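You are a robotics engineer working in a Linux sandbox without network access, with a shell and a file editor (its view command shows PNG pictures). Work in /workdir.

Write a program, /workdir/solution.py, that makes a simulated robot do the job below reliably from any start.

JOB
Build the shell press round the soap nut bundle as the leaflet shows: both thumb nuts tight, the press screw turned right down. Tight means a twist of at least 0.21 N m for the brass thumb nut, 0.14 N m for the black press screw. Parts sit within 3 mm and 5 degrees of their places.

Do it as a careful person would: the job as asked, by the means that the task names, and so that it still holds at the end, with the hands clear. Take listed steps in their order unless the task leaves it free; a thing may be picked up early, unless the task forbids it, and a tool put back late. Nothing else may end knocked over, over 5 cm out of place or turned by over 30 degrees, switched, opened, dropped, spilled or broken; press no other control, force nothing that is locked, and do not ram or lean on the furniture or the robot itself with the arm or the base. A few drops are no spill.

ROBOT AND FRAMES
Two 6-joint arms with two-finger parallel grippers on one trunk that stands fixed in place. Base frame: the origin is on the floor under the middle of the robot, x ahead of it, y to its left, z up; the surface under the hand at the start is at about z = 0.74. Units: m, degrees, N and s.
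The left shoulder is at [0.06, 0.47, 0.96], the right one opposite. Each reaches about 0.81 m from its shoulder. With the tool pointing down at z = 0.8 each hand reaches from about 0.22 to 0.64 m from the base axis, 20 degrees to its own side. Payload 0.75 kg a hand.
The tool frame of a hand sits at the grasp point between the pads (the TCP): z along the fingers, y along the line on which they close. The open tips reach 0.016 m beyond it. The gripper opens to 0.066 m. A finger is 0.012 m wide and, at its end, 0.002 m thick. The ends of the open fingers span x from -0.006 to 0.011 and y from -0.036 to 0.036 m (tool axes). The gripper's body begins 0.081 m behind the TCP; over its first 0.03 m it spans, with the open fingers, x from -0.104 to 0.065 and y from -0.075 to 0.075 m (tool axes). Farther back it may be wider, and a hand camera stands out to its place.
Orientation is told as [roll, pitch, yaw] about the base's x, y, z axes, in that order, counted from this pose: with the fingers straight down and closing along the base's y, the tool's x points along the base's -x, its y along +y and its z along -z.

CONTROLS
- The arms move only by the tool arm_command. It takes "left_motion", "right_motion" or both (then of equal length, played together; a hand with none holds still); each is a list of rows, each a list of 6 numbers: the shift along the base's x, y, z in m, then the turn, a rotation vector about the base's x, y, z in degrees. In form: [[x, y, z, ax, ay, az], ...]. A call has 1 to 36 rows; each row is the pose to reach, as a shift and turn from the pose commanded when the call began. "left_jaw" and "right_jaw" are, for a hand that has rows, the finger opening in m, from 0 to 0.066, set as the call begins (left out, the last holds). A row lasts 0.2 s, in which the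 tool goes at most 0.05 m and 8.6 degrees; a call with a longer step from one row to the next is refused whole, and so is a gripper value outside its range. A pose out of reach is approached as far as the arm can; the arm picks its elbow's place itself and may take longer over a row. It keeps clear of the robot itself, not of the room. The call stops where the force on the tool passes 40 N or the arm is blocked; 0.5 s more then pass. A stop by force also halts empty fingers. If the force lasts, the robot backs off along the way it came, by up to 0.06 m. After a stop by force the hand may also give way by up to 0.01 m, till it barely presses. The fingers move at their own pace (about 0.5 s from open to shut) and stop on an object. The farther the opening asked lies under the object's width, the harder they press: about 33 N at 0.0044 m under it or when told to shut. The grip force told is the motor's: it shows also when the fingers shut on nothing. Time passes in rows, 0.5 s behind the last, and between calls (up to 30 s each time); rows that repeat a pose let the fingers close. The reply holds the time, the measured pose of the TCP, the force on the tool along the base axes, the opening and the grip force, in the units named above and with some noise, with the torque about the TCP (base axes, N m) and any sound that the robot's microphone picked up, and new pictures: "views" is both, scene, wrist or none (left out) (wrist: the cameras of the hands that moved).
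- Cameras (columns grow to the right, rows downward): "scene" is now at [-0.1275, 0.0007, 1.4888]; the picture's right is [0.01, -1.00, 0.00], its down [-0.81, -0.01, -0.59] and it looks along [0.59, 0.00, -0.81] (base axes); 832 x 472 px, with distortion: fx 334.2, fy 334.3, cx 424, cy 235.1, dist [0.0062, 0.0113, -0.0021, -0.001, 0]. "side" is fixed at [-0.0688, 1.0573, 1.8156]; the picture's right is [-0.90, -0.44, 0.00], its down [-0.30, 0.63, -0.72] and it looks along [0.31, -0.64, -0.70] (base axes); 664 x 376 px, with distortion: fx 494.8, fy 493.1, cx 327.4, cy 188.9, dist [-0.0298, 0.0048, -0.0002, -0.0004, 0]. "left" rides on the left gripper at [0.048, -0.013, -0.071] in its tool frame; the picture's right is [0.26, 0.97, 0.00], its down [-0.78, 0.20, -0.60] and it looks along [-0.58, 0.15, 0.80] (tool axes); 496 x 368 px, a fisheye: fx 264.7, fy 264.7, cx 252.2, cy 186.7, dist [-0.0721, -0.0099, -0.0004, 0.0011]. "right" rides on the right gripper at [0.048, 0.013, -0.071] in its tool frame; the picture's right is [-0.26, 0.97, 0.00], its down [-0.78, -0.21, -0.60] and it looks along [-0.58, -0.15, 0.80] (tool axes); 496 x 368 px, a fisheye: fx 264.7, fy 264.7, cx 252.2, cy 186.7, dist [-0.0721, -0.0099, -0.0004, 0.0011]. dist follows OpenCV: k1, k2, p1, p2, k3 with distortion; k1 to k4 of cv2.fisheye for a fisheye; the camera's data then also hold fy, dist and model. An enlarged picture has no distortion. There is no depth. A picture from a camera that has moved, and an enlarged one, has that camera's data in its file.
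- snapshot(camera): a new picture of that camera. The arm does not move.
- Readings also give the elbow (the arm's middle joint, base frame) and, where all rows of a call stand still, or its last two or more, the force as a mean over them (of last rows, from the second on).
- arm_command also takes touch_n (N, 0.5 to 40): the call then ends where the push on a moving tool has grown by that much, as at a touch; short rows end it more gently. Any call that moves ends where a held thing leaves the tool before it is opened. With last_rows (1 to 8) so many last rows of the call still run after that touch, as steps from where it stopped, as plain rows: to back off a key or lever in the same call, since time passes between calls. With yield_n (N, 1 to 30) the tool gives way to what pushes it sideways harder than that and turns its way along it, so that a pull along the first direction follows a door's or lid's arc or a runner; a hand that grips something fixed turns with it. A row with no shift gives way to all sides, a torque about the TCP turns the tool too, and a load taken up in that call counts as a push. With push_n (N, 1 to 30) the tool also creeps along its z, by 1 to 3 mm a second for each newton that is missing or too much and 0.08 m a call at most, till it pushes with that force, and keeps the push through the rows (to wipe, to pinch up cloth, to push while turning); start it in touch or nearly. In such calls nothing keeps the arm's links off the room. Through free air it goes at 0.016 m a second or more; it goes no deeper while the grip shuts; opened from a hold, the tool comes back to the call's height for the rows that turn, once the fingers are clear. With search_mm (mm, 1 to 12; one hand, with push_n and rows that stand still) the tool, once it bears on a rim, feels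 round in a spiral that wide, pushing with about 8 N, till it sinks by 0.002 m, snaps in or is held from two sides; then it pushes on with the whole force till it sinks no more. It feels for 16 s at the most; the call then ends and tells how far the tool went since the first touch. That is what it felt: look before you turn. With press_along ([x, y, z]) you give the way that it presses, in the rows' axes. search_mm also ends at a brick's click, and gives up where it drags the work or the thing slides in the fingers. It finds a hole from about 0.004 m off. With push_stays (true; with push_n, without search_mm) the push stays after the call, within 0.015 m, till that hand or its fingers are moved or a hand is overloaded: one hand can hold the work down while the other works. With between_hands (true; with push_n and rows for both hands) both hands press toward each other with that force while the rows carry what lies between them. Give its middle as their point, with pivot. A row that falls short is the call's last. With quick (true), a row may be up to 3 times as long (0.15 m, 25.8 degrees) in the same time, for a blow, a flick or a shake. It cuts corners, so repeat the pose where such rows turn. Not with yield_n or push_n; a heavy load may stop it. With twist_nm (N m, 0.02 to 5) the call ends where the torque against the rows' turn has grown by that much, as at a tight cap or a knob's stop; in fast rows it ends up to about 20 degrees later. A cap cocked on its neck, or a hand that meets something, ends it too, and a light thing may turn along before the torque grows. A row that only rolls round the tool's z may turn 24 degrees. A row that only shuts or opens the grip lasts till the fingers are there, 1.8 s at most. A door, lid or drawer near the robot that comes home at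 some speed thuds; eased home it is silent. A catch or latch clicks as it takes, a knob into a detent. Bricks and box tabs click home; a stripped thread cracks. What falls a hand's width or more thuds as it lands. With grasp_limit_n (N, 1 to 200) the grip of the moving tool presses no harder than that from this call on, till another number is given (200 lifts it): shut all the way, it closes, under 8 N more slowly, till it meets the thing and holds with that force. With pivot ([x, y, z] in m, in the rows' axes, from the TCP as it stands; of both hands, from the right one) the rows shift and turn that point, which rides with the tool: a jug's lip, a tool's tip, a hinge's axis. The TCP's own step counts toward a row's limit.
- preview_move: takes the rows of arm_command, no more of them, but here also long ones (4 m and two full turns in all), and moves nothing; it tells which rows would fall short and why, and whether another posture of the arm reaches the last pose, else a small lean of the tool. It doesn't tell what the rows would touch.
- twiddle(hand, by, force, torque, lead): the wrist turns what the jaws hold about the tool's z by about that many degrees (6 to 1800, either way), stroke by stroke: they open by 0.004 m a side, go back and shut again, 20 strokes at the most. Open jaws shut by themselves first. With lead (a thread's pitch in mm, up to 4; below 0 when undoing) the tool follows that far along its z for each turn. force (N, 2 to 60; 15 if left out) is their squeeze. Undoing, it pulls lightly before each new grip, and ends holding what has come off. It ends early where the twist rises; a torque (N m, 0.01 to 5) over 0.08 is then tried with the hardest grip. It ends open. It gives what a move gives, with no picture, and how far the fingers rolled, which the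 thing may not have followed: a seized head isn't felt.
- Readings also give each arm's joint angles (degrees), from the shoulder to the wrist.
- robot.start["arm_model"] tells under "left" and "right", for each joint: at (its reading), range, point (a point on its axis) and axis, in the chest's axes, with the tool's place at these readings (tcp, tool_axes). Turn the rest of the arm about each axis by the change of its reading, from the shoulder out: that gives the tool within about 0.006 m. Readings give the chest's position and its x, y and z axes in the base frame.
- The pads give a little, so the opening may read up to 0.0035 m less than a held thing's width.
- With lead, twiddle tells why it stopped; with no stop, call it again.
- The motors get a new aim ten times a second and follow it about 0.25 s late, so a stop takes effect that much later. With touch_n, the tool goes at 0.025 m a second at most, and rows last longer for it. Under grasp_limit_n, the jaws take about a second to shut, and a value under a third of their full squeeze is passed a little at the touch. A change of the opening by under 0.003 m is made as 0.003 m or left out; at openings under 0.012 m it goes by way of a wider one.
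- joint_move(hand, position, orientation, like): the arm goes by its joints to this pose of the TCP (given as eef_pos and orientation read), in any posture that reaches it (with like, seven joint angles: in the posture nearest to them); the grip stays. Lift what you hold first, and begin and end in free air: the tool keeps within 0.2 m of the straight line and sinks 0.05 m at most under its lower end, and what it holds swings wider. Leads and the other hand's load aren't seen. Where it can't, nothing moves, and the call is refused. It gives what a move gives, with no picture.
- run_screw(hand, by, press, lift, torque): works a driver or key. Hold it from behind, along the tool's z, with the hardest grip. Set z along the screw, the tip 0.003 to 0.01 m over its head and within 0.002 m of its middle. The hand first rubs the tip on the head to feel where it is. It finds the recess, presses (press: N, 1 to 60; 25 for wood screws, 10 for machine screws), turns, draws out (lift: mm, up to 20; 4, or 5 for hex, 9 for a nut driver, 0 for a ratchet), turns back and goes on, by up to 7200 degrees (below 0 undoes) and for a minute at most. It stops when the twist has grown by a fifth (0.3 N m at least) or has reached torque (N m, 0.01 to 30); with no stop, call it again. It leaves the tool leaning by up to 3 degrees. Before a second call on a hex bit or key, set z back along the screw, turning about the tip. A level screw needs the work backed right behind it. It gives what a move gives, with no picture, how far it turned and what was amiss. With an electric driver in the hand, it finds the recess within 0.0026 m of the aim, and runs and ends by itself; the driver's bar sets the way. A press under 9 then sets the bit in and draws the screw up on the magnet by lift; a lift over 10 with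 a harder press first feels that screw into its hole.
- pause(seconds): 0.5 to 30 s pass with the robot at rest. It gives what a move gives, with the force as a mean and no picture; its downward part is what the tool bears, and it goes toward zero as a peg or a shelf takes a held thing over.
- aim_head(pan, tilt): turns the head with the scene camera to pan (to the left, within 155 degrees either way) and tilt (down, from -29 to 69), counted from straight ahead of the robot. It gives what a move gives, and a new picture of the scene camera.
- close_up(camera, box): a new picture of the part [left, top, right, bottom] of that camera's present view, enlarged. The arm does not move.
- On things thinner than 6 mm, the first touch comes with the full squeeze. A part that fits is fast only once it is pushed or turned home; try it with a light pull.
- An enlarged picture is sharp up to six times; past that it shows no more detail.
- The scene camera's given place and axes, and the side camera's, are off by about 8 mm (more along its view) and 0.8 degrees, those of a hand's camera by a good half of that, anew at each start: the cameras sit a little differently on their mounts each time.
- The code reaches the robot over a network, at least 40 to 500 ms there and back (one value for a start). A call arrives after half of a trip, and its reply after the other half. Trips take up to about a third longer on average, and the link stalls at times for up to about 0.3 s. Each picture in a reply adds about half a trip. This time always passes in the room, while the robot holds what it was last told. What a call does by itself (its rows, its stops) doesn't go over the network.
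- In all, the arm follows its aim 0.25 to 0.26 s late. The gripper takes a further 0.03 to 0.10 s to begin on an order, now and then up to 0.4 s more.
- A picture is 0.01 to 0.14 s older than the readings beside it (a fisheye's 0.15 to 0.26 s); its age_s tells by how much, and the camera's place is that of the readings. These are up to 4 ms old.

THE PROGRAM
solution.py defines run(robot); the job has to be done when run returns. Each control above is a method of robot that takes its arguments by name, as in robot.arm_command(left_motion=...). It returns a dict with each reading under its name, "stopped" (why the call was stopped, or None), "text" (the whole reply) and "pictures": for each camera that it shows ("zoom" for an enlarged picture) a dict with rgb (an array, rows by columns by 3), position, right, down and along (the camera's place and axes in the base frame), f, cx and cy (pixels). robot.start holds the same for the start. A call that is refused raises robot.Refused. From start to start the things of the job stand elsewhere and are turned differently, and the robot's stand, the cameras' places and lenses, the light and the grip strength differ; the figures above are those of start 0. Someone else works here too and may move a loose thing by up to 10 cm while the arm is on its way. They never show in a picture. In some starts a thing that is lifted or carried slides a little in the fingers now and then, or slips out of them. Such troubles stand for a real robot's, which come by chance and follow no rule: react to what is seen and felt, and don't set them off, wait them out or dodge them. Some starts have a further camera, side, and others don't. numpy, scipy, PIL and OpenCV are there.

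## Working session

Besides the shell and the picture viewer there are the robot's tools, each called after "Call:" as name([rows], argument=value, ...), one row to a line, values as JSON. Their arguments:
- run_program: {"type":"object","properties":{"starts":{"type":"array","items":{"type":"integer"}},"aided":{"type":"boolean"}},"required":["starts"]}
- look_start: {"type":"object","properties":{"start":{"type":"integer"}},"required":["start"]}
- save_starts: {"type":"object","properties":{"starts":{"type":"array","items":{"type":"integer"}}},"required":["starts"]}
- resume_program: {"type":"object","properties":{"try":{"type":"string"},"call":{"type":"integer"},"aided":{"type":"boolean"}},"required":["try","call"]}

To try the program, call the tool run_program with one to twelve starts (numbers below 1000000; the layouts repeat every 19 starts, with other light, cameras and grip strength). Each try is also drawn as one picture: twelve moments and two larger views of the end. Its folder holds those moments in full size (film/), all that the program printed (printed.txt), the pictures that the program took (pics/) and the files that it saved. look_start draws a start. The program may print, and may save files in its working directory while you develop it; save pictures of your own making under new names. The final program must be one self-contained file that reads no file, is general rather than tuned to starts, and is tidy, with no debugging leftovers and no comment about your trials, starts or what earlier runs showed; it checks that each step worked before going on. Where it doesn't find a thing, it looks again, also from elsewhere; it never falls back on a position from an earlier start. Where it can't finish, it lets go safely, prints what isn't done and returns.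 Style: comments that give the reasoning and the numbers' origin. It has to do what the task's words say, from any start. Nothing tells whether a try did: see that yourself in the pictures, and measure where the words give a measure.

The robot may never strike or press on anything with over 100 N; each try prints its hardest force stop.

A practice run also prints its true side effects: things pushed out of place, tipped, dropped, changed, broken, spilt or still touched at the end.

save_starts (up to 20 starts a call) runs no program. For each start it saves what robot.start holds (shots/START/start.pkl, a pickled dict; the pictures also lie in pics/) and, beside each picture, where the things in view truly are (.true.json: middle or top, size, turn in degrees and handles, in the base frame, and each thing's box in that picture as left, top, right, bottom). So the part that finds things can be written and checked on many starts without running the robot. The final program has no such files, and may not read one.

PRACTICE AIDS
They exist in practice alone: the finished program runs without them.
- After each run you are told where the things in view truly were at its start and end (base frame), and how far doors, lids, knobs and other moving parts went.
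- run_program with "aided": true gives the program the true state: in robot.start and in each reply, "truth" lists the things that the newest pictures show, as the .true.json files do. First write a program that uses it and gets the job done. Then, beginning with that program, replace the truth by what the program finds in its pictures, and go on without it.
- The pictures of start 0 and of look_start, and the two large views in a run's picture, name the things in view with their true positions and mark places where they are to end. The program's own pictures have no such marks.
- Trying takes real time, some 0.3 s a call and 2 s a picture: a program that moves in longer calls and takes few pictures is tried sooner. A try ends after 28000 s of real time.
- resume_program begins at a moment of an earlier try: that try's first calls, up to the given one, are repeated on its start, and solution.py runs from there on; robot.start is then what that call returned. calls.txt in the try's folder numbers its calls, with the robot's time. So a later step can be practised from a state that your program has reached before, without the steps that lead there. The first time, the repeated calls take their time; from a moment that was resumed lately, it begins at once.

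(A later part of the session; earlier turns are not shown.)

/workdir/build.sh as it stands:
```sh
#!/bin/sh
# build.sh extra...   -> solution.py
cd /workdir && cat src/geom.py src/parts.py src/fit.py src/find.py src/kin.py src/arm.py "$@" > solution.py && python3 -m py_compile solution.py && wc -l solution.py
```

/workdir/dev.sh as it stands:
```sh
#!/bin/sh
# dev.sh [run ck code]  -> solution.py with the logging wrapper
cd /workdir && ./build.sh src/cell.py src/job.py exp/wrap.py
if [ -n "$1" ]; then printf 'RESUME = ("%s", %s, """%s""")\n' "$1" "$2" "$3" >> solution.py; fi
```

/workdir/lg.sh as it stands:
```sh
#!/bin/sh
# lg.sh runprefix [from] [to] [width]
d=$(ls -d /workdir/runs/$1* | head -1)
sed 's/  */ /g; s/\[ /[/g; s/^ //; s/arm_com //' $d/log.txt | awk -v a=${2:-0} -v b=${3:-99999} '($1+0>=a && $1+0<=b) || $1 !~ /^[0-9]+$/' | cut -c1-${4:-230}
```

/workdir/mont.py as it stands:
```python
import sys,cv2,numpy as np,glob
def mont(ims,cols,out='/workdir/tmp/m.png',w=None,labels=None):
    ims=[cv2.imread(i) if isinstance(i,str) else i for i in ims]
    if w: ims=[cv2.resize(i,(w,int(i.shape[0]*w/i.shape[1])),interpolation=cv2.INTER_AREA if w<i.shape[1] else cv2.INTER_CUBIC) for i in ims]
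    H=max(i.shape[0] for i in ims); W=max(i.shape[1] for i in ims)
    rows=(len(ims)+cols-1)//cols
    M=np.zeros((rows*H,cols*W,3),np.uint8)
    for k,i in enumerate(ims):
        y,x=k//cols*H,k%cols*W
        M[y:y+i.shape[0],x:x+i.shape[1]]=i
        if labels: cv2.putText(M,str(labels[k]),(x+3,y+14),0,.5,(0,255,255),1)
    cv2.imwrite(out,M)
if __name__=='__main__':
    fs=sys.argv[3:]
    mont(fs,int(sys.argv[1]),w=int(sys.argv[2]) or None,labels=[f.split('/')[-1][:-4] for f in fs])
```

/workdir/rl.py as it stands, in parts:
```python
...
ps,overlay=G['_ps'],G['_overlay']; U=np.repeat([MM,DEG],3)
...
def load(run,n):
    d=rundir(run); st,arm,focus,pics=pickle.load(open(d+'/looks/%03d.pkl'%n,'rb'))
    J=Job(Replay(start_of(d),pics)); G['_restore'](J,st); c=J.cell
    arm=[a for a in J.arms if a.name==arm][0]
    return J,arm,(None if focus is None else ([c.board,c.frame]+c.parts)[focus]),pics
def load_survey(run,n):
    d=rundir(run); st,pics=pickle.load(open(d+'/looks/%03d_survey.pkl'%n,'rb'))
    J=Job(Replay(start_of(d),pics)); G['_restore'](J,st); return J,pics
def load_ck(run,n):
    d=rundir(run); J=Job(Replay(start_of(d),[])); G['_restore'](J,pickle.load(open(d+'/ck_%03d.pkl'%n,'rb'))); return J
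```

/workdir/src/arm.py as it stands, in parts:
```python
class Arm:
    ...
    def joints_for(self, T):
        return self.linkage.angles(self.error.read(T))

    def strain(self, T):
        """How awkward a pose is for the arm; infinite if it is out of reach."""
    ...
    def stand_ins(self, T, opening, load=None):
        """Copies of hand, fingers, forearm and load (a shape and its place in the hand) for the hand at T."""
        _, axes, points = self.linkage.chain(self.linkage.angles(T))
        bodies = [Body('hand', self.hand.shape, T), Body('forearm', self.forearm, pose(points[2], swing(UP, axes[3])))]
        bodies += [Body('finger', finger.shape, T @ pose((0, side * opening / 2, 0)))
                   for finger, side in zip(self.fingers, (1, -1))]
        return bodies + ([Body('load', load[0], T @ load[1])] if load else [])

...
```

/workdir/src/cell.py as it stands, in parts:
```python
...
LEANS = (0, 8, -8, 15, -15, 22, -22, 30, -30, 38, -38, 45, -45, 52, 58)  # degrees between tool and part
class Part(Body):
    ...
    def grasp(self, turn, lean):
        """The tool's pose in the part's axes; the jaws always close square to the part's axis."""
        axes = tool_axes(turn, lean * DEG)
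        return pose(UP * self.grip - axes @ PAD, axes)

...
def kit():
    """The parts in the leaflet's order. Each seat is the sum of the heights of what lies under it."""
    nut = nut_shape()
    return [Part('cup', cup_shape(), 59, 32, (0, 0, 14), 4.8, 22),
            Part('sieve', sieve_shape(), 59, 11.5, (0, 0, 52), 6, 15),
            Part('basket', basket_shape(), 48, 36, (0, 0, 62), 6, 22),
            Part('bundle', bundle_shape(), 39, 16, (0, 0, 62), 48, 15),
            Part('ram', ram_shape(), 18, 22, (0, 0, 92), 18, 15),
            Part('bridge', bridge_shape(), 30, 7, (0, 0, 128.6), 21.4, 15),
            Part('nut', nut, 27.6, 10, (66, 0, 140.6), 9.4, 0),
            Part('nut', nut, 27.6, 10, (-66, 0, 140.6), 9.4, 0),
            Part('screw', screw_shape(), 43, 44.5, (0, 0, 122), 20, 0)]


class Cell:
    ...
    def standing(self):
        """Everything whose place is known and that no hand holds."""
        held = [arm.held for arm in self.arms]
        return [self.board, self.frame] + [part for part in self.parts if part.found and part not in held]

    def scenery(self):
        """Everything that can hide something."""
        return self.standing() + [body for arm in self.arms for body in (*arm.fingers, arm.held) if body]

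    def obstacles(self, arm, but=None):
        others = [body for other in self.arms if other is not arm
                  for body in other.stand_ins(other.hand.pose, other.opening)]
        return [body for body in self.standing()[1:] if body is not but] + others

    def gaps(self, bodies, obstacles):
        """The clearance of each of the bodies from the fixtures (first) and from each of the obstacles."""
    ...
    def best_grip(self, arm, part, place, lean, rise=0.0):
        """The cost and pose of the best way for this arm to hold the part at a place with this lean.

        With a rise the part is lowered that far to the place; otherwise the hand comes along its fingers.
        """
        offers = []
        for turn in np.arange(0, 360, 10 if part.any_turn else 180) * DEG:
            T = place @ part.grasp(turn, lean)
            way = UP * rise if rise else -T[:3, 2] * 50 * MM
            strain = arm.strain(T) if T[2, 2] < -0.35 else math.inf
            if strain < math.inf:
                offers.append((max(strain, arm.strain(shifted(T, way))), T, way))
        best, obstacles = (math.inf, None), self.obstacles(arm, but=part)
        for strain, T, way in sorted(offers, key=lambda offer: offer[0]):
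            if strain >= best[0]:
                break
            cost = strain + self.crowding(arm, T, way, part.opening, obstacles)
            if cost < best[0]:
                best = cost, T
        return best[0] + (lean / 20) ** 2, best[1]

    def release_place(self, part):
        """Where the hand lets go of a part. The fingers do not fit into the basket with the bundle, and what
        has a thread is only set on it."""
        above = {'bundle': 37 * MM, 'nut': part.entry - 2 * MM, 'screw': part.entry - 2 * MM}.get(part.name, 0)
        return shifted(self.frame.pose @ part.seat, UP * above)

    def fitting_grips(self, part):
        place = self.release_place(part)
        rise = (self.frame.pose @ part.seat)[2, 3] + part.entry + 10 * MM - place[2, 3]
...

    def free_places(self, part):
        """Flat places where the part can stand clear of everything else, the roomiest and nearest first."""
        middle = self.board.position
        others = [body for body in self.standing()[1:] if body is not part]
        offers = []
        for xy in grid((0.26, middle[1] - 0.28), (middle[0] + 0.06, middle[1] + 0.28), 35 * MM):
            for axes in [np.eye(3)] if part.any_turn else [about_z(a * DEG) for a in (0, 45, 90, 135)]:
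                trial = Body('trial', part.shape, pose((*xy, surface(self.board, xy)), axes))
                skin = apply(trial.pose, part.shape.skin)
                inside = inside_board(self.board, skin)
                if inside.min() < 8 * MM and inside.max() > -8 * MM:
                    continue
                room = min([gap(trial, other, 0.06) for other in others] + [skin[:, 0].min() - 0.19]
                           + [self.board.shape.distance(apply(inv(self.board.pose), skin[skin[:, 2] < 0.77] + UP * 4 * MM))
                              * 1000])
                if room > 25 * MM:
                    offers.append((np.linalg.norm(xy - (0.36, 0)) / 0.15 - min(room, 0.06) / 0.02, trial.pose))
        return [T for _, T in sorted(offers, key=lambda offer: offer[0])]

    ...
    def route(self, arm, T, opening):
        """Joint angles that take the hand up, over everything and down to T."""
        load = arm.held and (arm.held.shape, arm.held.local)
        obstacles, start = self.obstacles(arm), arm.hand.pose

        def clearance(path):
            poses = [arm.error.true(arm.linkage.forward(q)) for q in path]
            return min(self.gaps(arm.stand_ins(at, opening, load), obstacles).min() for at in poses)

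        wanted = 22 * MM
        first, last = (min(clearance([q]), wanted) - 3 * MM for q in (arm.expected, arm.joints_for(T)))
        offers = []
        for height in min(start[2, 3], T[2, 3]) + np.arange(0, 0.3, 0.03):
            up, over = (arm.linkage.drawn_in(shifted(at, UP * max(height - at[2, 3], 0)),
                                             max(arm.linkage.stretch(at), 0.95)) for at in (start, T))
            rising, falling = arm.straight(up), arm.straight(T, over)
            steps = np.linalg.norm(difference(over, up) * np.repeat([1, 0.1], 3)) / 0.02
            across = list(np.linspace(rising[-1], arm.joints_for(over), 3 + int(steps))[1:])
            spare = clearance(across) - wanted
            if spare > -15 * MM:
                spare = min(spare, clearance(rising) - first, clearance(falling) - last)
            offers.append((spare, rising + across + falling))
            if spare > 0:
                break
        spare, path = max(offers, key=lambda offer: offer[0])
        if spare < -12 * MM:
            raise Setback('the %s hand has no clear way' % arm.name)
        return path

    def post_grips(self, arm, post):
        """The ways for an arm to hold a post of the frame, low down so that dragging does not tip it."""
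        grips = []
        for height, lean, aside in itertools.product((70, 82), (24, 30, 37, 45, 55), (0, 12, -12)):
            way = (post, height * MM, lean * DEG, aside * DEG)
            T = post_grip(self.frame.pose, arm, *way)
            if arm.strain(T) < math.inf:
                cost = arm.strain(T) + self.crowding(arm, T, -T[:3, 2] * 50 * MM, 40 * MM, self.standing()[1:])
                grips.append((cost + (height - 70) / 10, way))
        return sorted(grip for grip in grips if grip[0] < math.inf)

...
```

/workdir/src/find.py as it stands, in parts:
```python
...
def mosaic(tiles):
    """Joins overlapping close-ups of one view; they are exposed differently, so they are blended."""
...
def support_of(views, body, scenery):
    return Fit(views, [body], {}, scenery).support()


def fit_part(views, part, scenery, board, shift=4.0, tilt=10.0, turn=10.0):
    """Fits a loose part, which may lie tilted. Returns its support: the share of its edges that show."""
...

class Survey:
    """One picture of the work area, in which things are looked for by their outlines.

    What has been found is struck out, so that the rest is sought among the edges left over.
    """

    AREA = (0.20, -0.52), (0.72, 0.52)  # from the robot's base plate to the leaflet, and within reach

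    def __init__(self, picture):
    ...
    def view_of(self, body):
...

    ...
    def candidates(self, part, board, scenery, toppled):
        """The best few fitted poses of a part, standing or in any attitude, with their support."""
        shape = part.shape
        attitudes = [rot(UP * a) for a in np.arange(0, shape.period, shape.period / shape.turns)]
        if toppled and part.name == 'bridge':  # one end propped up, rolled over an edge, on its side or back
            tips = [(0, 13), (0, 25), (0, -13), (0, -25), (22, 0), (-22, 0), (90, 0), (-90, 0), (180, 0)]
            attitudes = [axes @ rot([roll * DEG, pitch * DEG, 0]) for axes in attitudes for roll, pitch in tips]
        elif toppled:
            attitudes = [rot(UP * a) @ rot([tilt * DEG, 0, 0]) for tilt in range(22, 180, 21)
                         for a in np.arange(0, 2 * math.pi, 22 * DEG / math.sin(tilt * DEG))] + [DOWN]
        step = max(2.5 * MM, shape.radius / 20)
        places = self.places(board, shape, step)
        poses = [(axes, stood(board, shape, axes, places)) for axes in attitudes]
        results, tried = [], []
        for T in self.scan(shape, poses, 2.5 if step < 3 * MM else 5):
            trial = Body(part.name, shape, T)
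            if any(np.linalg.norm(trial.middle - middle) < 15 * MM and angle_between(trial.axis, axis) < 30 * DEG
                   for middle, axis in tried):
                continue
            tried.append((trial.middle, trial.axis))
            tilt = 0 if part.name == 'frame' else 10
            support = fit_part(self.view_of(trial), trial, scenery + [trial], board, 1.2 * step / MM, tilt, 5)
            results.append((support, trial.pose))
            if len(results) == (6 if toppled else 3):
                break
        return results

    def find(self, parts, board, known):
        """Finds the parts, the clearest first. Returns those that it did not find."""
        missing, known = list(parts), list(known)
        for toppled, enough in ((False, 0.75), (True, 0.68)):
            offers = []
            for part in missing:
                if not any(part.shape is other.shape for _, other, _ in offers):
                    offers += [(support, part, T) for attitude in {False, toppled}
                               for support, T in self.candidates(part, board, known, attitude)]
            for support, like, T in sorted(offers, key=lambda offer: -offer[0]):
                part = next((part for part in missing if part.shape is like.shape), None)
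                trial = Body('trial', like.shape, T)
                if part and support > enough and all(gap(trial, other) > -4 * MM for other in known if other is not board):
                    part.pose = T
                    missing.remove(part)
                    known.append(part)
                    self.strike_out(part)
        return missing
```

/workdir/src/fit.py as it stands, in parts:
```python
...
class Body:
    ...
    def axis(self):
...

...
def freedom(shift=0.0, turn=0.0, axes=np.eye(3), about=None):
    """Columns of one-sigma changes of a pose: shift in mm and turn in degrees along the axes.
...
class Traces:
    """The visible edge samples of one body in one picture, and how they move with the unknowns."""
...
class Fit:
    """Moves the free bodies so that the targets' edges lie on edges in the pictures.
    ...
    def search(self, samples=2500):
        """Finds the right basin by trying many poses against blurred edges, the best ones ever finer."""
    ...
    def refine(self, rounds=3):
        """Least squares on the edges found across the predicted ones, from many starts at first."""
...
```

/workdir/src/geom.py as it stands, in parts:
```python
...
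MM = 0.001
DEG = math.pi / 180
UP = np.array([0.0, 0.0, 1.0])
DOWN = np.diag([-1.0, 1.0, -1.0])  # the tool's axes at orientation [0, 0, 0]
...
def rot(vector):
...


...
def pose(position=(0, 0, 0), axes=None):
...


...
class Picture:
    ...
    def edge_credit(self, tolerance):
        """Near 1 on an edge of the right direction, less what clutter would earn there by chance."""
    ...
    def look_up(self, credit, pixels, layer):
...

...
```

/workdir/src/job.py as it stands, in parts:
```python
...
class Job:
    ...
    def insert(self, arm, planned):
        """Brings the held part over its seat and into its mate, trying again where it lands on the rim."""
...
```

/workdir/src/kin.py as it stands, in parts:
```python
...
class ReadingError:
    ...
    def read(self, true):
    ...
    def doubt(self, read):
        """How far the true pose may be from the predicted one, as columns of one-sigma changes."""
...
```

View /workdir/tmp/m.png

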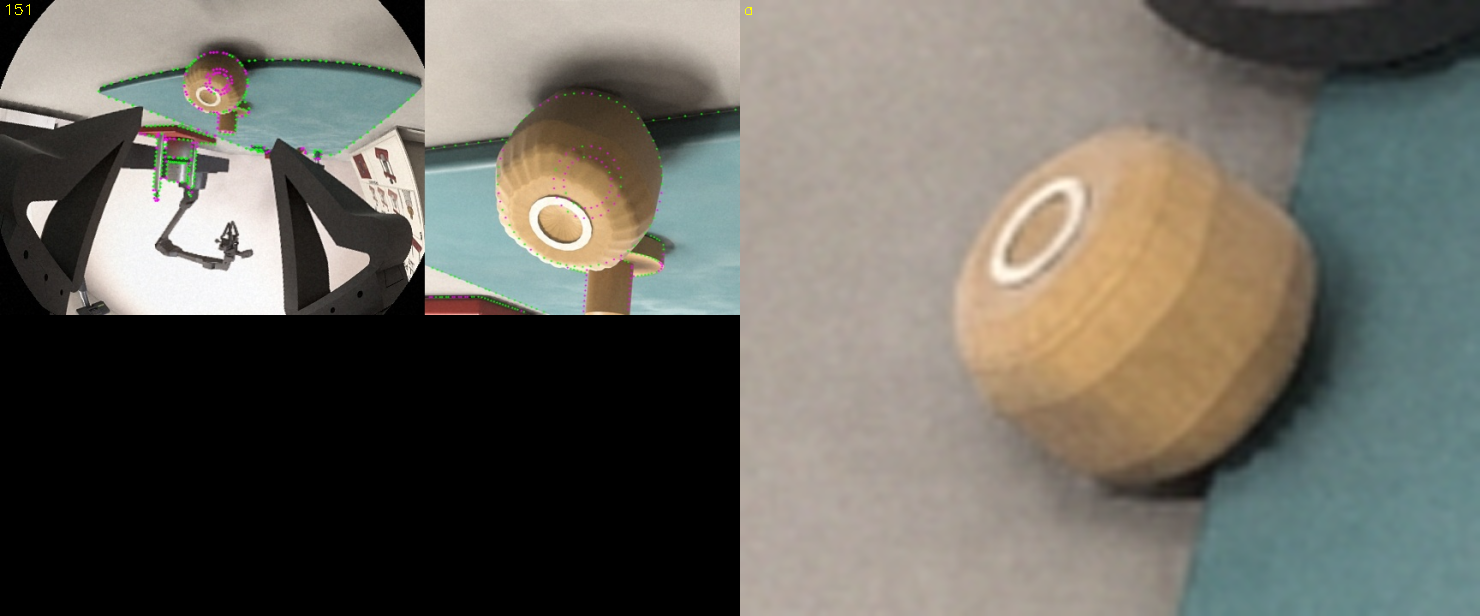

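```bash
cd /workdir && sed -n 260,340p src/geom.py; cat tmp/t16.py
```

```text
        part.edges = self.edges[:, top:top + 2 * int(half), left:left + 2 * int(half)]
        part.measure_edges()
        return part

    def project(self, points):
        """Pixels of points given in the camera's axes."""
        flat = points[..., :2] / np.maximum(points[..., 2:], 1e-4)
        r2 = (flat ** 2).sum(axis=-1, keepdims=True)
        if self.model == 'fisheye':
            r = np.sqrt(r2) + 1e-9
            a = np.arctan(r)
            flat = flat / r * a * (1 + sum(k * a ** (2 * i + 2) for i, k in enumerate(self.dist)))
        elif self.model:
            k1, k2, p1, p2, k3 = self.dist
            tangential = np.array([p2, p1])
            flat = flat * (1 + r2 * (k1 + r2 * (k2 + r2 * k3)) + 2 * (flat @ tangential)[..., None]) + r2 * tangential
        return flat * self.focal + self.centre

    def shows(self, points, margin=3):
        pixels = self.project(points)
        ahead = unit(points)[..., 2] > 0.52  # the fisheye's image circle ends 60 degrees off its axis
        return ahead & (pixels > margin).all(axis=-1) & (pixels < self.size - 1 - margin).all(axis=-1)

    def sample(self, pixels, image=None):
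        grid = np.ascontiguousarray(pixels, np.float32)
        return cv2.remap(self.tone if image is None else image, grid, None, cv2.INTER_LINEAR,
                         borderMode=cv2.BORDER_REPLICATE)

    def find_edges(self):
        """One layer of edge pixels for each direction; the thresholds follow the picture's grain."""
        smooth = cv2.GaussianBlur(self.tone, (0, 0), 0.7)
        gx, gy = (cv2.Sobel(smooth, cv2.CV_32F, *order) / 8 for order in ((1, 0), (0, 1)))
        xx, yy, xy = (np.einsum('ijk,ijk->ij', a, b) for a, b in ((gx, gx), (gy, gy), (gx, gy)))
        direction = 0.5 * np.arctan2(2 * xy, xx - yy)
        strength = np.sqrt(0.5 * (xx + yy + np.hypot(xx - yy, 2 * xy)))
        self.grain = max(float(np.percentile(np.append(strength[strength > 0.02], 0), 35)), 0.25)
        dx, dy = ((30 * strength * f(direction)).astype(np.int16) for f in (np.cos, np.sin))
        weak = max(3 * self.grain, 1.2)
        found = cv2.Canny(dx, dy, 30 * weak, 30 * 2 * weak, L2gradient=True) > 0
        self.edges = np.zeros((DIRECTIONS, *found.shape), bool)
        for k, layer in enumerate(self.edges):
            layer[found] = np.abs(np.cos(direction[found] - k * math.pi / DIRECTIONS)) > math.cos(16 * DEG)
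        self.measure_edges()

    def measure_edges(self):
        distances = (cv2.distanceTransform((~layer).astype(np.uint8), cv2.DIST_L2, 5) for layer in self.edges)
        self.edge_distance = [np.minimum(distance, 200).astype(np.float16) for distance in distances]

    def edge_credit(self, tolerance):
        """Near 1 on an edge of the right direction, less what clutter would earn there by chance."""
        credit = np.empty(self.edges.shape, np.float32)
        for k, distance in enumerate(self.edge_distance):
            near = cv2.exp(-0.5 * np.minimum(distance.astype(np.float32) / np.float32(tolerance), 6) ** 2)
            credit[k] = near - 0.7 * cv2.blur(near, (int(10 * tolerance + 20),) * 2)
        credit[:, [0, -1]] = credit[:, :, [0, -1]] = 0  # what falls outside the picture is looked up here
        return credit

    def look_up(self, credit, pixels, layer):
        x = np.clip(pixels[..., 0] + 0.5, 0, self.size[0] - 1).astype(np.int32)
        y = np.clip(pixels[..., 1] + 0.5, 0, self.size[1] - 1).astype(np.int32)
        return credit[layer, y, x]

    def edges_across(self, pixels, normals, reach, keep=5):
        """The strongest edges on a short line across each predicted edge: offsets and weights."""
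        steps = np.arange(-reach - 2, reach + 2.1, 0.5)
        line = pixels[:, None] + steps[:, None] * normals[:, None]
        tangents = (normals @ [[0, 1], [-1, 0]])[:, None]
        lanes = [self.sample(line + k * tangents) for k in (-2, -1, 0, 1, 2)]
        across = np.linalg.norm(gaussian_filter1d(sum(lanes) / 5, 1.2, axis=1, order=1), axis=2) * 2
        along = np.linalg.norm(lanes[3] + lanes[4] - lanes[0] - lanes[1], axis=2) / 6
        low, mid, high = across[:, :-2], across[:, 1:-1], across[:, 2:]
        offsets = steps[1:-1] + 0.25 * (low - high) / np.minimum(low + high - 2 * mid, -1e-6)
        contrast = np.maximum(mid - 1.2 * self.grain, 0)
        weights = contrast / (contrast + 1.5) * np.exp(-6 * (along[:, 1:-1] / (mid + 1e-6)) ** 2)
        weights *= (mid > low) & (mid >= high) & (np.abs(steps[1:-1]) <= reach)
        best = np.argsort(-weights, axis=1)[:, :keep]
        return np.take_along_axis(offsets, best, 1), np.take_along_axis(weights, best, 1)
import sys,time; sys.path.insert(0,'/workdir')
from devlib import *
globals().update(src('src/geom.py','src/parts.py','src/fit.py','src/find.py'))
cv2.setNumThreads(1)
SH={n:globals()[n+'_shape']() for n in 'board frame cup sieve basket bundle ram bridge nut screw'.split()}
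for s in map(int,sys.argv[1:]):
    t0=time.time()
    L=pickle.load(open(f'runs/007_start{s}/log.pkl','rb'))
    S=Survey(mosaic([l['reply']['pictures']['zoom'] for l in L['log'] if l['tag']=='map']))
    board=Body('board',SH['board']); ok=S.find_board(board); t1=time.time()
    frame=Body('frame',SH['frame']); m=S.find([frame],board,[board]); t2=time.time()
    parts=[Body(n,SH[n]) for n in 'cup sieve basket bundle ram bridge nut nut screw'.split()]
    m+=S.find(parts,board,[board,frame]); t3=time.time()
    T=[t for t in json.load(open(f'shots/{s}/pics/000_scene.true.json'))['things'] if t['name'] in SHORT]
    tb=[t for t in T if 'board' in t['name']]
    all_=[frame]+parts
    # gauge from round parts
    A=[];b=[]
    for p in all_:
        if p in m: continue
        t=min((t for t in T if SHORT[t['name']]==p.name),key=lambda t:np.linalg.norm(t['centre']-p.middle),default=None)
        p.t=t
        if t and np.linalg.norm(t['centre']-p.middle)<.04:
            c=p.middle; A+=[[1,0,-c[1]],[0,1,c[0]]]; b+=list((t['centre']-c)[:2])
    x=np.linalg.lstsq(np.array(A),np.array(b),rcond=None)[0]
    out=[]
    for p in all_:
        if p in m: out.append(p.name+' MISSING'); continue
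        if not p.t: continue
        c=p.middle; e=(c+[x[0]-c[1]*x[2],x[1]+c[0]*x[2],0]-p.t['centre'])/MM
        sup=support_of(S.view_of(p),p,all_+[board])[0]
        out.append(f"{p.name[:3]} {sup:.2f} e{np.linalg.norm(e):.0f}"+(f" t{angle_between(p.axis,UP)/DEG:.0f}/{p.t['tilt']}" if p.t['tilt'] or p.axis[2]<.9999 else ''))
    print(s,ok,f'{t1-t0:.1f} {t2-t1:.1f} {t3-t2:.1f}s',' | '.join(out),flush=True)
```

```bash
cd /workdir && python3 - <<'E'
s=open('src/find.py').read()
s=s.replace('''class Survey:''','''def tilts(step):
    """Attitudes of a round part all over the sphere, so many degrees apart."""
    return [rot(UP * a) @ rot([tilt * DEG, 0, 0]) for tilt in range(step, 180, step)
            for a in np.arange(0, 2 * math.pi, step * DEG / math.sin(tilt * DEG))] + [DOWN]


def turn_over(views, part, scenery, board):
    """A tilted part has much the same outline in many attitudes, the bundle most of all. So all are tried
    about its middle, and the one that explains the most edge wins; the less tilted, if they tie."""
    (picture, camera), middle, first = views[0], part.middle, part.pose
    credit = picture.edge_credit(max(2, 0.8 * MM * picture.focal[0] / np.linalg.norm(middle - camera.position)))
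    shifts = np.random.default_rng(0).standard_normal((150, 3))
    scores = []
    for axes in tilts(12):
        part.pose = pose(middle - axes @ part.shape.middle, axes)
        t = Traces(picture, camera, part, [part], {part: freedom(1.5)}, 5)
        earned = picture.look_up(credit, t.pixels + np.einsum('nik,sk->sni', t.motion, shifts), t.layer)
        scores.append(((earned - 0.3).sum(axis=1).max(), part.pose))
    offers = []
    for part.pose in [first] + [T for _, T in sorted(scores, key=lambda item: -item[0])[:4]]:
        fit_part(views, part, scenery, board, 2, 6, 20)
        support, count = support_of(views, part, scenery)
        offers.append(((support - 0.5) * count * (1 + 0.06 * part.axis[2]), support, part.pose))
    _, support, part.pose = max(offers, key=lambda offer: offer[0])
    return support


class Survey:''')
s=s.replace("""            attitudes = [rot(UP * a) @ rot([tilt * DEG, 0, 0]) for tilt in range(22, 180, 21)
                         for a in np.arange(0, 2 * math.pi, 22 * DEG / math.sin(tilt * DEG))] + [DOWN]
""","""            attitudes = tilts(22)
""")
s=s.replace("""                    part.pose = T
                    missing.remove(part)
""","""                    part.pose = T
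                    if part.axis[2] < 0.98 and part.name != 'bridge':
                        turn_over(self.view_of(part), part, known + [part], board)
                    missing.remove(part)
""")
open('src/find.py','w').write(s)
E
cat > tmp/t24.py <<'E'
import sys,time; sys.path.insert(0,'/workdir')
from rl import *
for run,n in (('017_start0',44),('017_start0',9),('014_start0',9)):
    J,pics=load_survey(run,n); c=J.cell
    J0=load_ck(run,n); c=J0.cell
    S=Survey(mosaic(pics)); S.camera.pose=J0.eyes.head_pose
    b=c.parts[3]; print(ps(b)); t0=time.time()
    print(turn_over(S.view_of(b),b,c.standing(),c.board),ps(b),time.time()-t0)
J,arm,f,pics=load('018_start0',151); c=J.cell
Fit([(Picture(pics[0]),arm.camera)],c.standing(),{arm.hand:arm.error.doubt(arm.read)},c.scenery()).search().refine()
print(turn_over([(Picture(pics[1]),arm.camera)],f,c.scenery(),c.board),ps(f))
E
export OMP_NUM_THREADS=1; python3 tmp/t24.py & python3 tmp/t16.py 0 5 6 7 8 12; wait
```

```text
[518.92 258.63 755.87] t78.6
0.8755880126232312 [527.67 263.15 745.5 ] t32.3 0.4138181209564209
[519.32 258.18 756.24] t78.3
0.8036715290577644 [528.02 262.16 746.44] t34.3 0.5478289127349854
[529.27 279.35 771.64] t146.7
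0.8115710539665694 [527.75 263.4  747.31] t36.5 0.42884016036987305
0.8330592827756496 [524.64 260.02 747.55] t35.3
0 True 2.2 4.0 13.0s fra 0.83 e1 | cup 0.92 e1 | sie 0.86 e1 | bas 0.81 e1 | bun 0.82 e1 t34/35 | ram 0.88 e1 | bri 0.96 e6 t9/9 | nut 0.92 e0 | nut 0.92 e1 | scr 0.86 e1
5 True 2.1 4.0 17.8s fra 0.84 e1 | cup 0.89 e1 | sie 0.84 e2 | bas 0.82 e1 | bun 0.89 e3 | ram 0.77 e10 t23/22 | bri 0.99 e9 t9/8 | nut 0.95 e2 | nut 0.92 e1 | scr 0.88 e2
6 True 1.8 4.3 7.4s fra 0.83 e3 | cup 0.90 e2 | sie 0.85 e12 t1/0 | bas 0.86 e2 | bun 0.94 e2 | ram 0.92 e5 t24/22 | bri 0.98 e9 t11/11 | nut 0.98 e1 | nut 0.95 e1 | scr 0.90 e2
7 True 1.7 3.7 6.5s fra 0.80 e1 | cup 0.91 e1 | sie 0.85 e1 | bas 0.83 e1 | bun 0.89 e6 t20/20 | ram 0.87 e1 | bri 0.95 e10 t4/0 | nut 0.99 e1 | nut 0.97 e1 | scr 0.92 e2
8 True 1.8 4.0 6.5s fra 0.81 e1 | cup 0.89 e1 | sie 0.85 e2 | bas 0.85 e1 | bun 0.97 e1 | ram 0.88 e8 t16/16 | bri 0.93 e8 t15/14 | nut 0.98 e1 | nut 0.97 e1 | scr 0.91 e1
12 True 1.9 4.0 19.4s fra 0.82 e2 | cup 0.92 e0 | sie 0.86 e1 | bas 0.82 e3 t4/0 | bun 0.98 e1 | ram 0.92 e7 t24/22 | bri 0.95 e8 t5/5 | nut 0.99 e1 | nut 0.98 e1 | scr 0.78 e1
```

```bash
cd /workdir && tail -3 runs/018_start0/calls.txt; ./dev.sh 018_start0 147 "
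J.park(J.arms); c.parts[3].found=False; J.eyes.survey()
for p in c.parts[3:]: J.fit(p)
J.park(J.arms)"
```

```text
149 322.6 s arm_command
150 322.9 s snapshot
151 323.8 s close_up
1934 solution.py
```

Call:
resume_program(try="018_start0", call=147)

```text
start 0: the program ran to its end; ended at 380 s after 33 calls; force stops 0; side effects: none; picture: runs/019_start0/film.png
truly, at the start (base frame, m): red press frame middle [0.507, -0.031, 0.823], turned -78.0 degrees; drip cup middle [0.596, 0.12, 0.77], turned -92.0 degrees; black sieve plate middle [0.599, 0.269, 0.756], turned 139.0 degrees; press basket middle [0.506, 0.124, 0.772], turned -92.0 degrees; brown soap nut bundle middle [0.525, 0.282, 0.76], turned 97.0 degrees; wooden ram middle [0.499, 0.196, 0.763], turned 120.0 degrees; red press bridge middle [0.44, -0.286, 0.761], turned 76.0 degrees; brass thumb nut middle [0.544, -0.175, 0.755], turned -169.0 degrees; brass thumb nut middle [0.517, -0.289, 0.755], turned 112.0 degrees; black press screw middle [0.591, -0.23, 0.773], turned -92.0 degrees; teal t-shirt middle [0.511, 0.543, 0.772], its own corners (two of the hem, then the upper outer ends) [[0.515, 0.464, 0.741], [0.507, 0.536, 0.741], [0.609, 0.592, 0.741], [0.434, 0.488, 0.741]], the middle of its top edge [0.534, 0.627, 0.745], 20% lying open; teal parts board middle [0.519, -0.027, 0.755], turned -92.0 degrees
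truly, at the end (base frame, m): red press frame middle [0.29, -0.019, 0.815], turned -90.0 degrees; drip cup middle [0.29, -0.019, 0.778], turned -104.0 degrees; black sieve plate middle [0.29, -0.02, 0.802], turned 98.0 degrees; press basket middle [0.29, -0.019, 0.828], turned -113.0 degrees; brown soap nut bundle middle [0.289, -0.018, 0.819], turned -40.0 degrees; wooden ram middle [0.498, 0.196, 0.763], turned 120.0 degrees; red press bridge middle [0.439, -0.286, 0.761], turned 76.0 degrees; brass thumb nut middle [0.543, -0.175, 0.755], turned -169.0 degrees; brass thumb nut middle [0.516, -0.289, 0.755], turned 112.0 degrees; black press screw middle [0.59, -0.23, 0.773], turned -92.0 degrees; teal parts board middle [0.519, -0.027, 0.755], turned -92.0 degrees
EXC <run_path>.Setback: no arm can bring the ram to its place
fitted 4 real 121 s
```

```bash
cd /workdir && ./lg.sh 019 147 200 210 | grep "^[0-9]"; python3 mont.py 2 700 $(ls runs/019_start0/looks/*.jpg | tail -4)
```

```text
148 314 l [261.2 489.3 1067.3] o62.2 F[4 0 2] w[-5 92 -9] 
149 316 l [249.6 493.1 1064.5] o62.2 F[3 0 2] w[-5 93 -10] 
153 316 SURVEY fra[288.1 -29.5 741.3] t0.0 y89.5 | bun[527.9 263.2 745.3] t32.6 | ram[498.2 183.9 748. ] t0.0 | bri[437.2 -298.7 752.5] t8.5 y74.8 | nut[512.7 -302.7 747.9] t0.0 | nut[541.4 -188.6 747.6] t0.5 |
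153 316 == fit bundle
153 316 PLAN bundle left 0 None
153 316 == pick left bundle
154 334 l [524.4 310. 806.6] o62.2 F[-4 1 2] w[33 58 61] 
156 334 LOOK l d[0.5 -1.1 0.2 0. 0.4 0.1] sup 0.95/206 | bundle sup 0.82/127 d[-0.5 0.6 2.9 -0.8 -0.1 0.1] [527.4 263.8 748.2] t33.4
157 338 l [527.8 290.6 788.1] o62.2 F[2 -1 1] w[38 53 57] 
159 338 LOOK l d[0. -0. -0.5 -0.1 0. 0.1] sup 0.90/245 | bundle sup 0.79/129 d[-0.2 -0.1 -0.7 0.4 0.5 -0.4] [527.2 263.7 747.5] t33.0
160 341 l [526.4 288.6 779.8] o62.2 F[-6 1 1] w[37 54 58] 
160 341 settled [-1.9 2.2 1.3] rot [0.1 0.3 0.2]
161 343 l [527.8 280.9 771.1] o62.2 F[-4 1 2] w[38 52 57] 
161 343 settled [-0.5 0.3 -0.2] rot [0. 0. 0.3]
162 345 l [527.9 280.6 770.5] o37.8 F[-6 1 1] w[38 52 57] 
163 347 l [527.2 280.1 802.1] o37.8 F[1 0 -2] w[36 56 60] bun[294.7 -235.6 -24.3] 
163 347 == insert left
164 352 l [446.1 111.1 915.1] o37.8 F[-6 5 0] w[14 79 39] bun[133.8 -149.8 85.3] 
165 357 l [293.5 -30.6 893.4] o37.8 F[1 -3 2] w[-4 84 2] bun[0.4 -3.5 61.6] 
167 357 LOOK l d[-0. 0.3 -0.3 -0.1 -0. -0. ] sup 0.81/749 | bundle sup 0.82/119 d[-0.1 0.3 -0. -0.6 -0.7 0. ] 
168 361 l [291.3 -30.1 882.7] o37.8 F[4 -9 0] w[-4 82 3] bun[0.7 -2.2 50.8] 
169 363 l [290. -29.5 881. ] o37.8 F[2 -5 0] w[-5 82 3] bun[1.4 -1. 49.1] 
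170 365 l [289.7 -30.8 883.7] o37.8 F[2 -7 1] w[-5 82 3] bun[0.1 -0.8 51.8] 
170 365 settled [-0.3 0.7 0.2] rot [0.1 0.1 -0.2]
172 365 LOOK l d[-0.2 0.4 0.1 -0. 0. -0. ] sup 0.83/785 | bundle sup 0.86/119 d[0.1 -0.1 -0.1 0.1 -0. -0. ] 
173 368 l [289.1 -30.6 883.7] o37.8 F[2 -4 0] w[-5 82 3] bun[-0.1 0.1 51.8] 
173 368 settled [-0. -0.1 -0.8] rot [0. 0.2 -0.2]
174 370 l [288.4 -29.6 873.5] o37.8 F[1 -3 2] w[-5 80 3] bun[0.7 0.7 41.6] 
175 372 l [288.6 -30.2 871.5] o37.8 F[1 -1 2] w[-5 79 3] bun[0. 0.5 39.6] 
175 372 == release left
176 374 l [288.5 -30.1 871.2] o37.8 F[3 -4 0] w[-5 79 3] bun[0.2 0.6 39.3] 
177 375 l [288.4 -29.9 871.3] o52.9 F[2 -3 -1] w[-5 79 3] 
178 378 l [288.2 -29.2 907.6] o52.9 F[0 0 -3] w[-5 86 3] 
178 378 == check_seated left bundle
180 378 LOOK l d[0.2 0.2 0.4 -0. 0. 0. ] sup 0.78/987 | bundle sup 0.83/91 d[0.5 0.9 0.8 0.1 -1.4 0. ] [288.5 -28. 804.2] t1.4 seat[0.9 -0.4 0.8] t1.4
180 378 == fit ram
180 378 !! SETBACK in plan : no arm can bring the ram to its place
180 378 Traceback (most recent call last):
```

View /workdir/tmp/m.png

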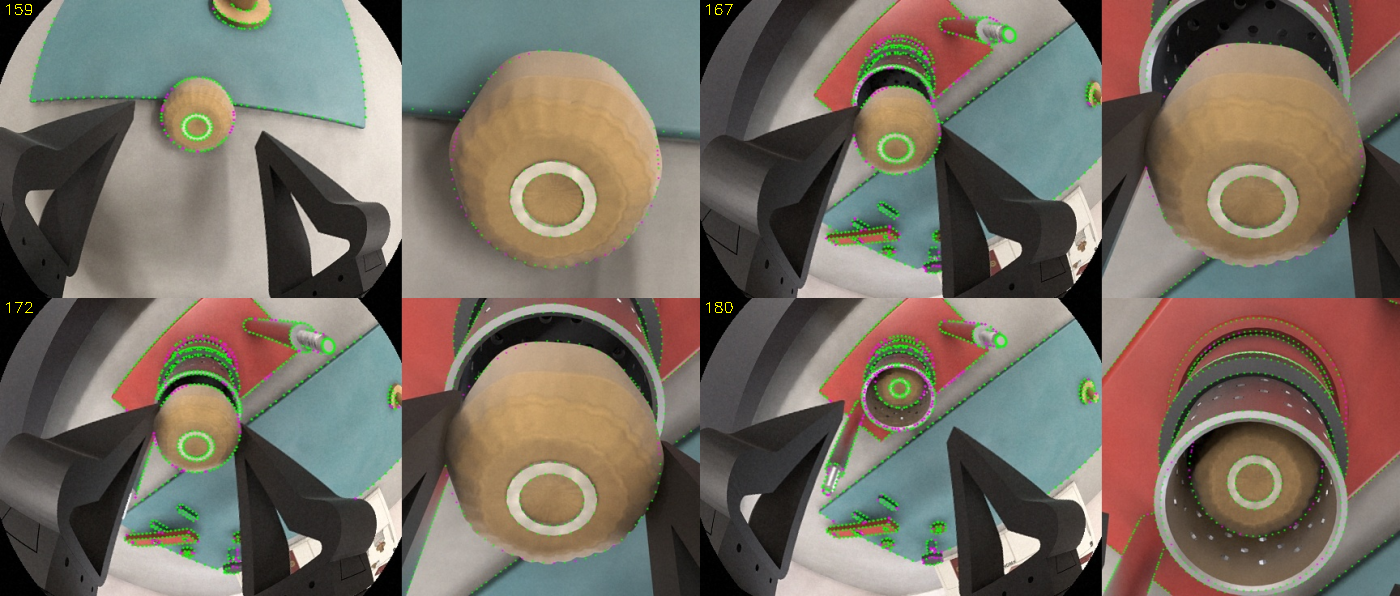

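```bash
cd /workdir && sed -i "s/Part('ram', ram_shape(), 18, 22,/Part('ram', ram_shape(), 18, 24.5,/" src/cell.py && ./dev.sh 019_start0 180 "
for p in c.parts[4:]: J.fit(p)
J.park(J.arms)"; tail -1 runs/019_start0/calls.txt
```

```text
1934 solution.py
180 379.1 s close_up
```

Call:
resume_program(try="019_start0", call=180)

```text
start 0: the program ran to its end; ended at 432 s after 29 calls; force stops 0; side effects: none; picture: runs/020_start0/film.png
truly, at the start (base frame, m): red press frame middle [0.507, -0.031, 0.823], turned -78.0 degrees; drip cup middle [0.596, 0.12, 0.77], turned -92.0 degrees; black sieve plate middle [0.599, 0.269, 0.756], turned 139.0 degrees; press basket middle [0.506, 0.124, 0.772], turned -92.0 degrees; brown soap nut bundle middle [0.525, 0.282, 0.76], turned 97.0 degrees; wooden ram middle [0.499, 0.196, 0.763], turned 120.0 degrees; red press bridge middle [0.44, -0.286, 0.761], turned 76.0 degrees; brass thumb nut middle [0.544, -0.175, 0.755], turned -169.0 degrees; brass thumb nut middle [0.517, -0.289, 0.755], turned 112.0 degrees; black press screw middle [0.591, -0.23, 0.773], turned -92.0 degrees; teal t-shirt middle [0.511, 0.543, 0.772], its own corners (two of the hem, then the upper outer ends) [[0.515, 0.464, 0.741], [0.507, 0.536, 0.741], [0.609, 0.592, 0.741], [0.434, 0.488, 0.741]], the middle of its top edge [0.534, 0.627, 0.745], 20% lying open; teal parts board middle [0.519, -0.027, 0.755], turned -92.0 degrees
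truly, at the end (base frame, m): red press frame middle [0.29, -0.019, 0.815], turned -90.0 degrees; drip cup middle [0.29, -0.019, 0.778], turned -104.0 degrees; black sieve plate middle [0.29, -0.02, 0.802], turned 98.0 degrees; press basket middle [0.29, -0.02, 0.828], turned -113.0 degrees; brown soap nut bundle middle [0.289, -0.018, 0.819], turned -40.0 degrees; wooden ram middle [0.289, -0.02, 0.849], turned 80.0 degrees; red press bridge middle [0.439, -0.286, 0.761], turned 76.0 degrees; brass thumb nut middle [0.543, -0.175, 0.755], turned -169.0 degrees; brass thumb nut middle [0.516, -0.289, 0.755], turned 112.0 degrees; black press screw middle [0.59, -0.23, 0.773], turned -92.0 degrees; teal parts board middle [0.519, -0.027, 0.755], turned -92.0 degrees
EXC <run_path>.Setback: no arm can bring the bridge to its place
fitted 5 real 90 s
```

```bash
cd /workdir && ./lg.sh 020 180 220 200 | grep "^[0-9]" | tail -22; cat > tmp/t25.py <<'E'
import sys,time; sys.path.insert(0,'/workdir')
from rl import *
J=load_ck('020',209); c=J.cell; b=c.parts[5]; print(ps(b))
f=c.fitting_grips(b); print({(a.name,l):round(v[0],1) for (a,l),v in f.items()})
place=c.release_place(b)
for arm in J.arms:
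  for turn in (0,180):
    T=place@b.grasp(turn*DEG,0); print(arm.name,turn,arm.strain(T),arm.joints_for(T)/DEG,(c.gaps(arm.stand_ins(T,b.opening),c.obstacles(arm,b))/MM).min(axis=1))
for arm in J.arms:
  print([(l,round(c.best_grip(arm,b,b.pose,l)[0],1)) for l in LEANS])
E
python3 tmp/t25.py
```

```text
192 406 l [292. -33. 914.5] o16.5 F[0 -2 1] w[-5 85 -6] ram[-2.5 -2.4 43.9] 
193 408 l [292.9 -33.4 905.3] o16.5 F[0 -1 2] w[-5 83 -6] ram[-2.8 -3.2 34.6] 
195 408 LOOK l d[-0.5 -0.3 -0.2 0. -0.1 0. ] sup 0.81/557 | ram sup 0.95/118 d[0.3 0.9 -0.2 -0.1 -0.3 0.1] 
196 412 l [291. -30.3 891.7] o16.5 F[-1 1 2] w[-5 82 -6] ram[2.2 -2.1 21.2] 
197 413 l [289.2 -31.3 892.8] o16.5 F[-1 2 1] w[-5 82 -6] ram[1.2 -0.2 22.2] 
198 415 l [288.9 -32.6 892.3] o16.5 F[1 -2 2] w[-5 82 -6] ram[-0.2 0.1 21.7] 
198 415 settled [-0.2 -0.2 0.3] rot [-0.1 0. 0.1]
200 415 LOOK l d[0.7 -1.2 -0.3 0.1 0.1 -0. ] sup 0.85/595 | ram sup 0.96/118 d[0. 0. -0.1 0. -0. 0. ] 
201 418 l [289.2 -32.3 890.2] o16.5 F[-2 7 0] w[-6 82 -6] ram[1.1 0.1 19.6] 
202 420 l [289.1 -33.4 889.9] o16.5 F[0 1 0] w[-6 82 -6] ram[-0.1 -0. 19.3] 
202 420 settled [-0.1 -0. 1.7] rot [0.1 -0.1 0.1]
203 423 l [289. -33.6 882.3] o16.5 F[0 1 2] w[-5 81 -6] ram[-0.5 0.2 11.6] 
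204 425 l [288.9 -33.2 871.3] o16.5 F[-1 -1 5] w[-5 79 -6] ram[-0. 0.3 0.6] 
204 425 == release left
205 426 l [288.9 -33.2 871.3] o16.5 F[3 -5 2] w[-5 79 -6] ram[-0. 0.3 0.6] 
206 428 l [288.9 -33.3 871.4] o31.6 F[1 0 -1] w[-5 79 -6] 
207 430 l [288.6 -33.4 899.7] o31.6 F[0 -1 -3] w[-5 84 -6] 
207 430 == check_seated left ram
209 430 LOOK l d[0. 0.4 0.7 -0.3 0. -0. ] sup 0.78/869 | ram sup 0.91/109 d[0.2 -0. -0.9 0. 0.1 0.1] [288.1 -30.5 833.5] t0.2 seat[-1.1 0.1 -0.2] t0.2
209 430 == fit bridge
209 430 !! SETBACK in plan : no arm can bring the bridge to its place
209 430 Traceback (most recent call last):
[ 437.33 -300.03  752.56] t8.5 y74.3
{('left', 0): np.float64(0.2), ('left', 8): np.float64(0.2), ('left', -8): np.float64(1.1), ('left', 15): np.float64(0.6), ('left', -15): np.float64(1.4)}
left 0 0.9429532201496275 [ -66.55   54.49   45.13    5.36   81.18 -153.94] [45.49 51.42 17.95 17.62]
left 180 0.04886826180263792 [-66.64  54.97  44.25   5.35  81.58  25.97] [45.26 49.69 17.62 17.94]
right 0 0.033986166877363604 [ 62.62  45.81  60.37  -0.31  75.15 -29.47] [-34.56 -33.42 -11.13 -11.92]
right 180 0.8839405700349643 [ 62.51  45.44  61.01  -0.31  74.87 150.42] [-33.91 -33.65 -11.15 -11.13]
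[(0, inf), (8, inf), (-8, inf), (15, inf), (-15, inf), (22, inf), (-22, inf), (30, inf), (-30, inf), (38, inf), (-38, inf), (45, inf), (-45, inf), (52, inf), (58, inf)]
[(0, np.float64(0.8)), (8, np.float64(1.1)), (-8, np.float64(0.6)), (15, np.float64(1.7)), (-15, np.float64(1.0)), (22, np.float64(2.7)), (-22, np.float64(1.7)), (30, np.float64(4.1)), (-30, np.float64(2.8)), (38, np.float64(5.9)), (-38, np.float64(4.4)), (45, np.float64(7.9)), (-45, np.float64(6.1)), (52, np.float64(10.0)), (58, np.float64(13.6))]
```

```bash
cd /workdir && python3 - <<'E'
s=open('src/cell.py').read()
s=s.replace("""    def obstacles(self, arm, but=None):
        others = [body for other in self.arms if other is not arm
                  for body in other.stand_ins(other.hand.pose, other.opening)]
        return [body for body in self.standing()[1:] if body is not but] + others
""","""    def obstacles(self, but=None):
        return [body for body in self.standing()[1:] if body is not but]
""")
s=s.replace("self.obstacles(arm, but=part)","self.obstacles(but=part)")
s=s.replace("""        obstacles, start = self.obstacles(arm), arm.hand.pose
""","""        other = next(other for other in self.arms if other is not arm)
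        obstacles, start = self.obstacles() + other.stand_ins(other.hand.pose, other.opening), arm.hand.pose
""")
s=s.replace("40 * MM, self.standing()[1:])","40 * MM, self.obstacles())")
s=s.replace("others = [body for body in self.standing()[1:] if body is not part]","others = self.obstacles(but=part)")
open('src/cell.py','w').write(s)
E
./dev.sh 020_start0 209 "
for p in c.parts[5:]: J.fit(p)
J.park(J.arms)"
```

```text
1933 solution.py
```

Call:
resume_program(try="020_start0", call=209)

```text
start 0: the program ran to its end; ended at 611 s after 60 calls; force stops 0; side effects: none; picture: runs/021_start0/film.png
truly, at the start (base frame, m): red press frame middle [0.507, -0.031, 0.823], turned -78.0 degrees; drip cup middle [0.596, 0.12, 0.77], turned -92.0 degrees; black sieve plate middle [0.599, 0.269, 0.756], turned 139.0 degrees; press basket middle [0.506, 0.124, 0.772], turned -92.0 degrees; brown soap nut bundle middle [0.525, 0.282, 0.76], turned 97.0 degrees; wooden ram middle [0.499, 0.196, 0.763], turned 120.0 degrees; red press bridge middle [0.44, -0.286, 0.761], turned 76.0 degrees; brass thumb nut middle [0.544, -0.175, 0.755], turned -169.0 degrees; brass thumb nut middle [0.517, -0.289, 0.755], turned 112.0 degrees; black press screw middle [0.591, -0.23, 0.773], turned -92.0 degrees; teal t-shirt middle [0.511, 0.543, 0.772], its own corners (two of the hem, then the upper outer ends) [[0.515, 0.464, 0.741], [0.507, 0.536, 0.741], [0.609, 0.592, 0.741], [0.434, 0.488, 0.741]], the middle of its top edge [0.534, 0.627, 0.745], 20% lying open; teal parts board middle [0.519, -0.027, 0.755], turned -92.0 degrees
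truly, at the end (base frame, m): red press frame middle [0.29, -0.019, 0.815], turned -90.0 degrees; drip cup middle [0.29, -0.019, 0.778], turned -104.0 degrees; black sieve plate middle [0.29, -0.02, 0.802], turned 98.0 degrees; press basket middle [0.29, -0.02, 0.828], turned -113.0 degrees; brown soap nut bundle middle [0.289, -0.018, 0.819], turned -40.0 degrees; wooden ram middle [0.289, -0.02, 0.849], turned 80.0 degrees; red press bridge middle [0.289, -0.019, 0.876], turned 90.0 degrees; brass thumb nut middle [0.543, -0.175, 0.755], turned -169.0 degrees; brass thumb nut middle [0.29, 0.047, 0.894], turned 92.0 degrees; black press screw middle [0.59, -0.23, 0.773], turned -92.0 degrees; teal parts board middle [0.519, -0.027, 0.755], turned -92.0 degrees; teal t-shirt middle [0.511, 0.543, 0.772], its own corners (two of the hem, then the upper outer ends) [[0.515, 0.464, 0.741], [0.507, 0.536, 0.741], [0.609, 0.592, 0.741], [0.434, 0.488, 0.741]], the middle of its top edge [0.534, 0.627, 0.745], 20% lying open
EXC <run_path>.Setback: the nut does not sit right
fitted 6 real 286 s
```

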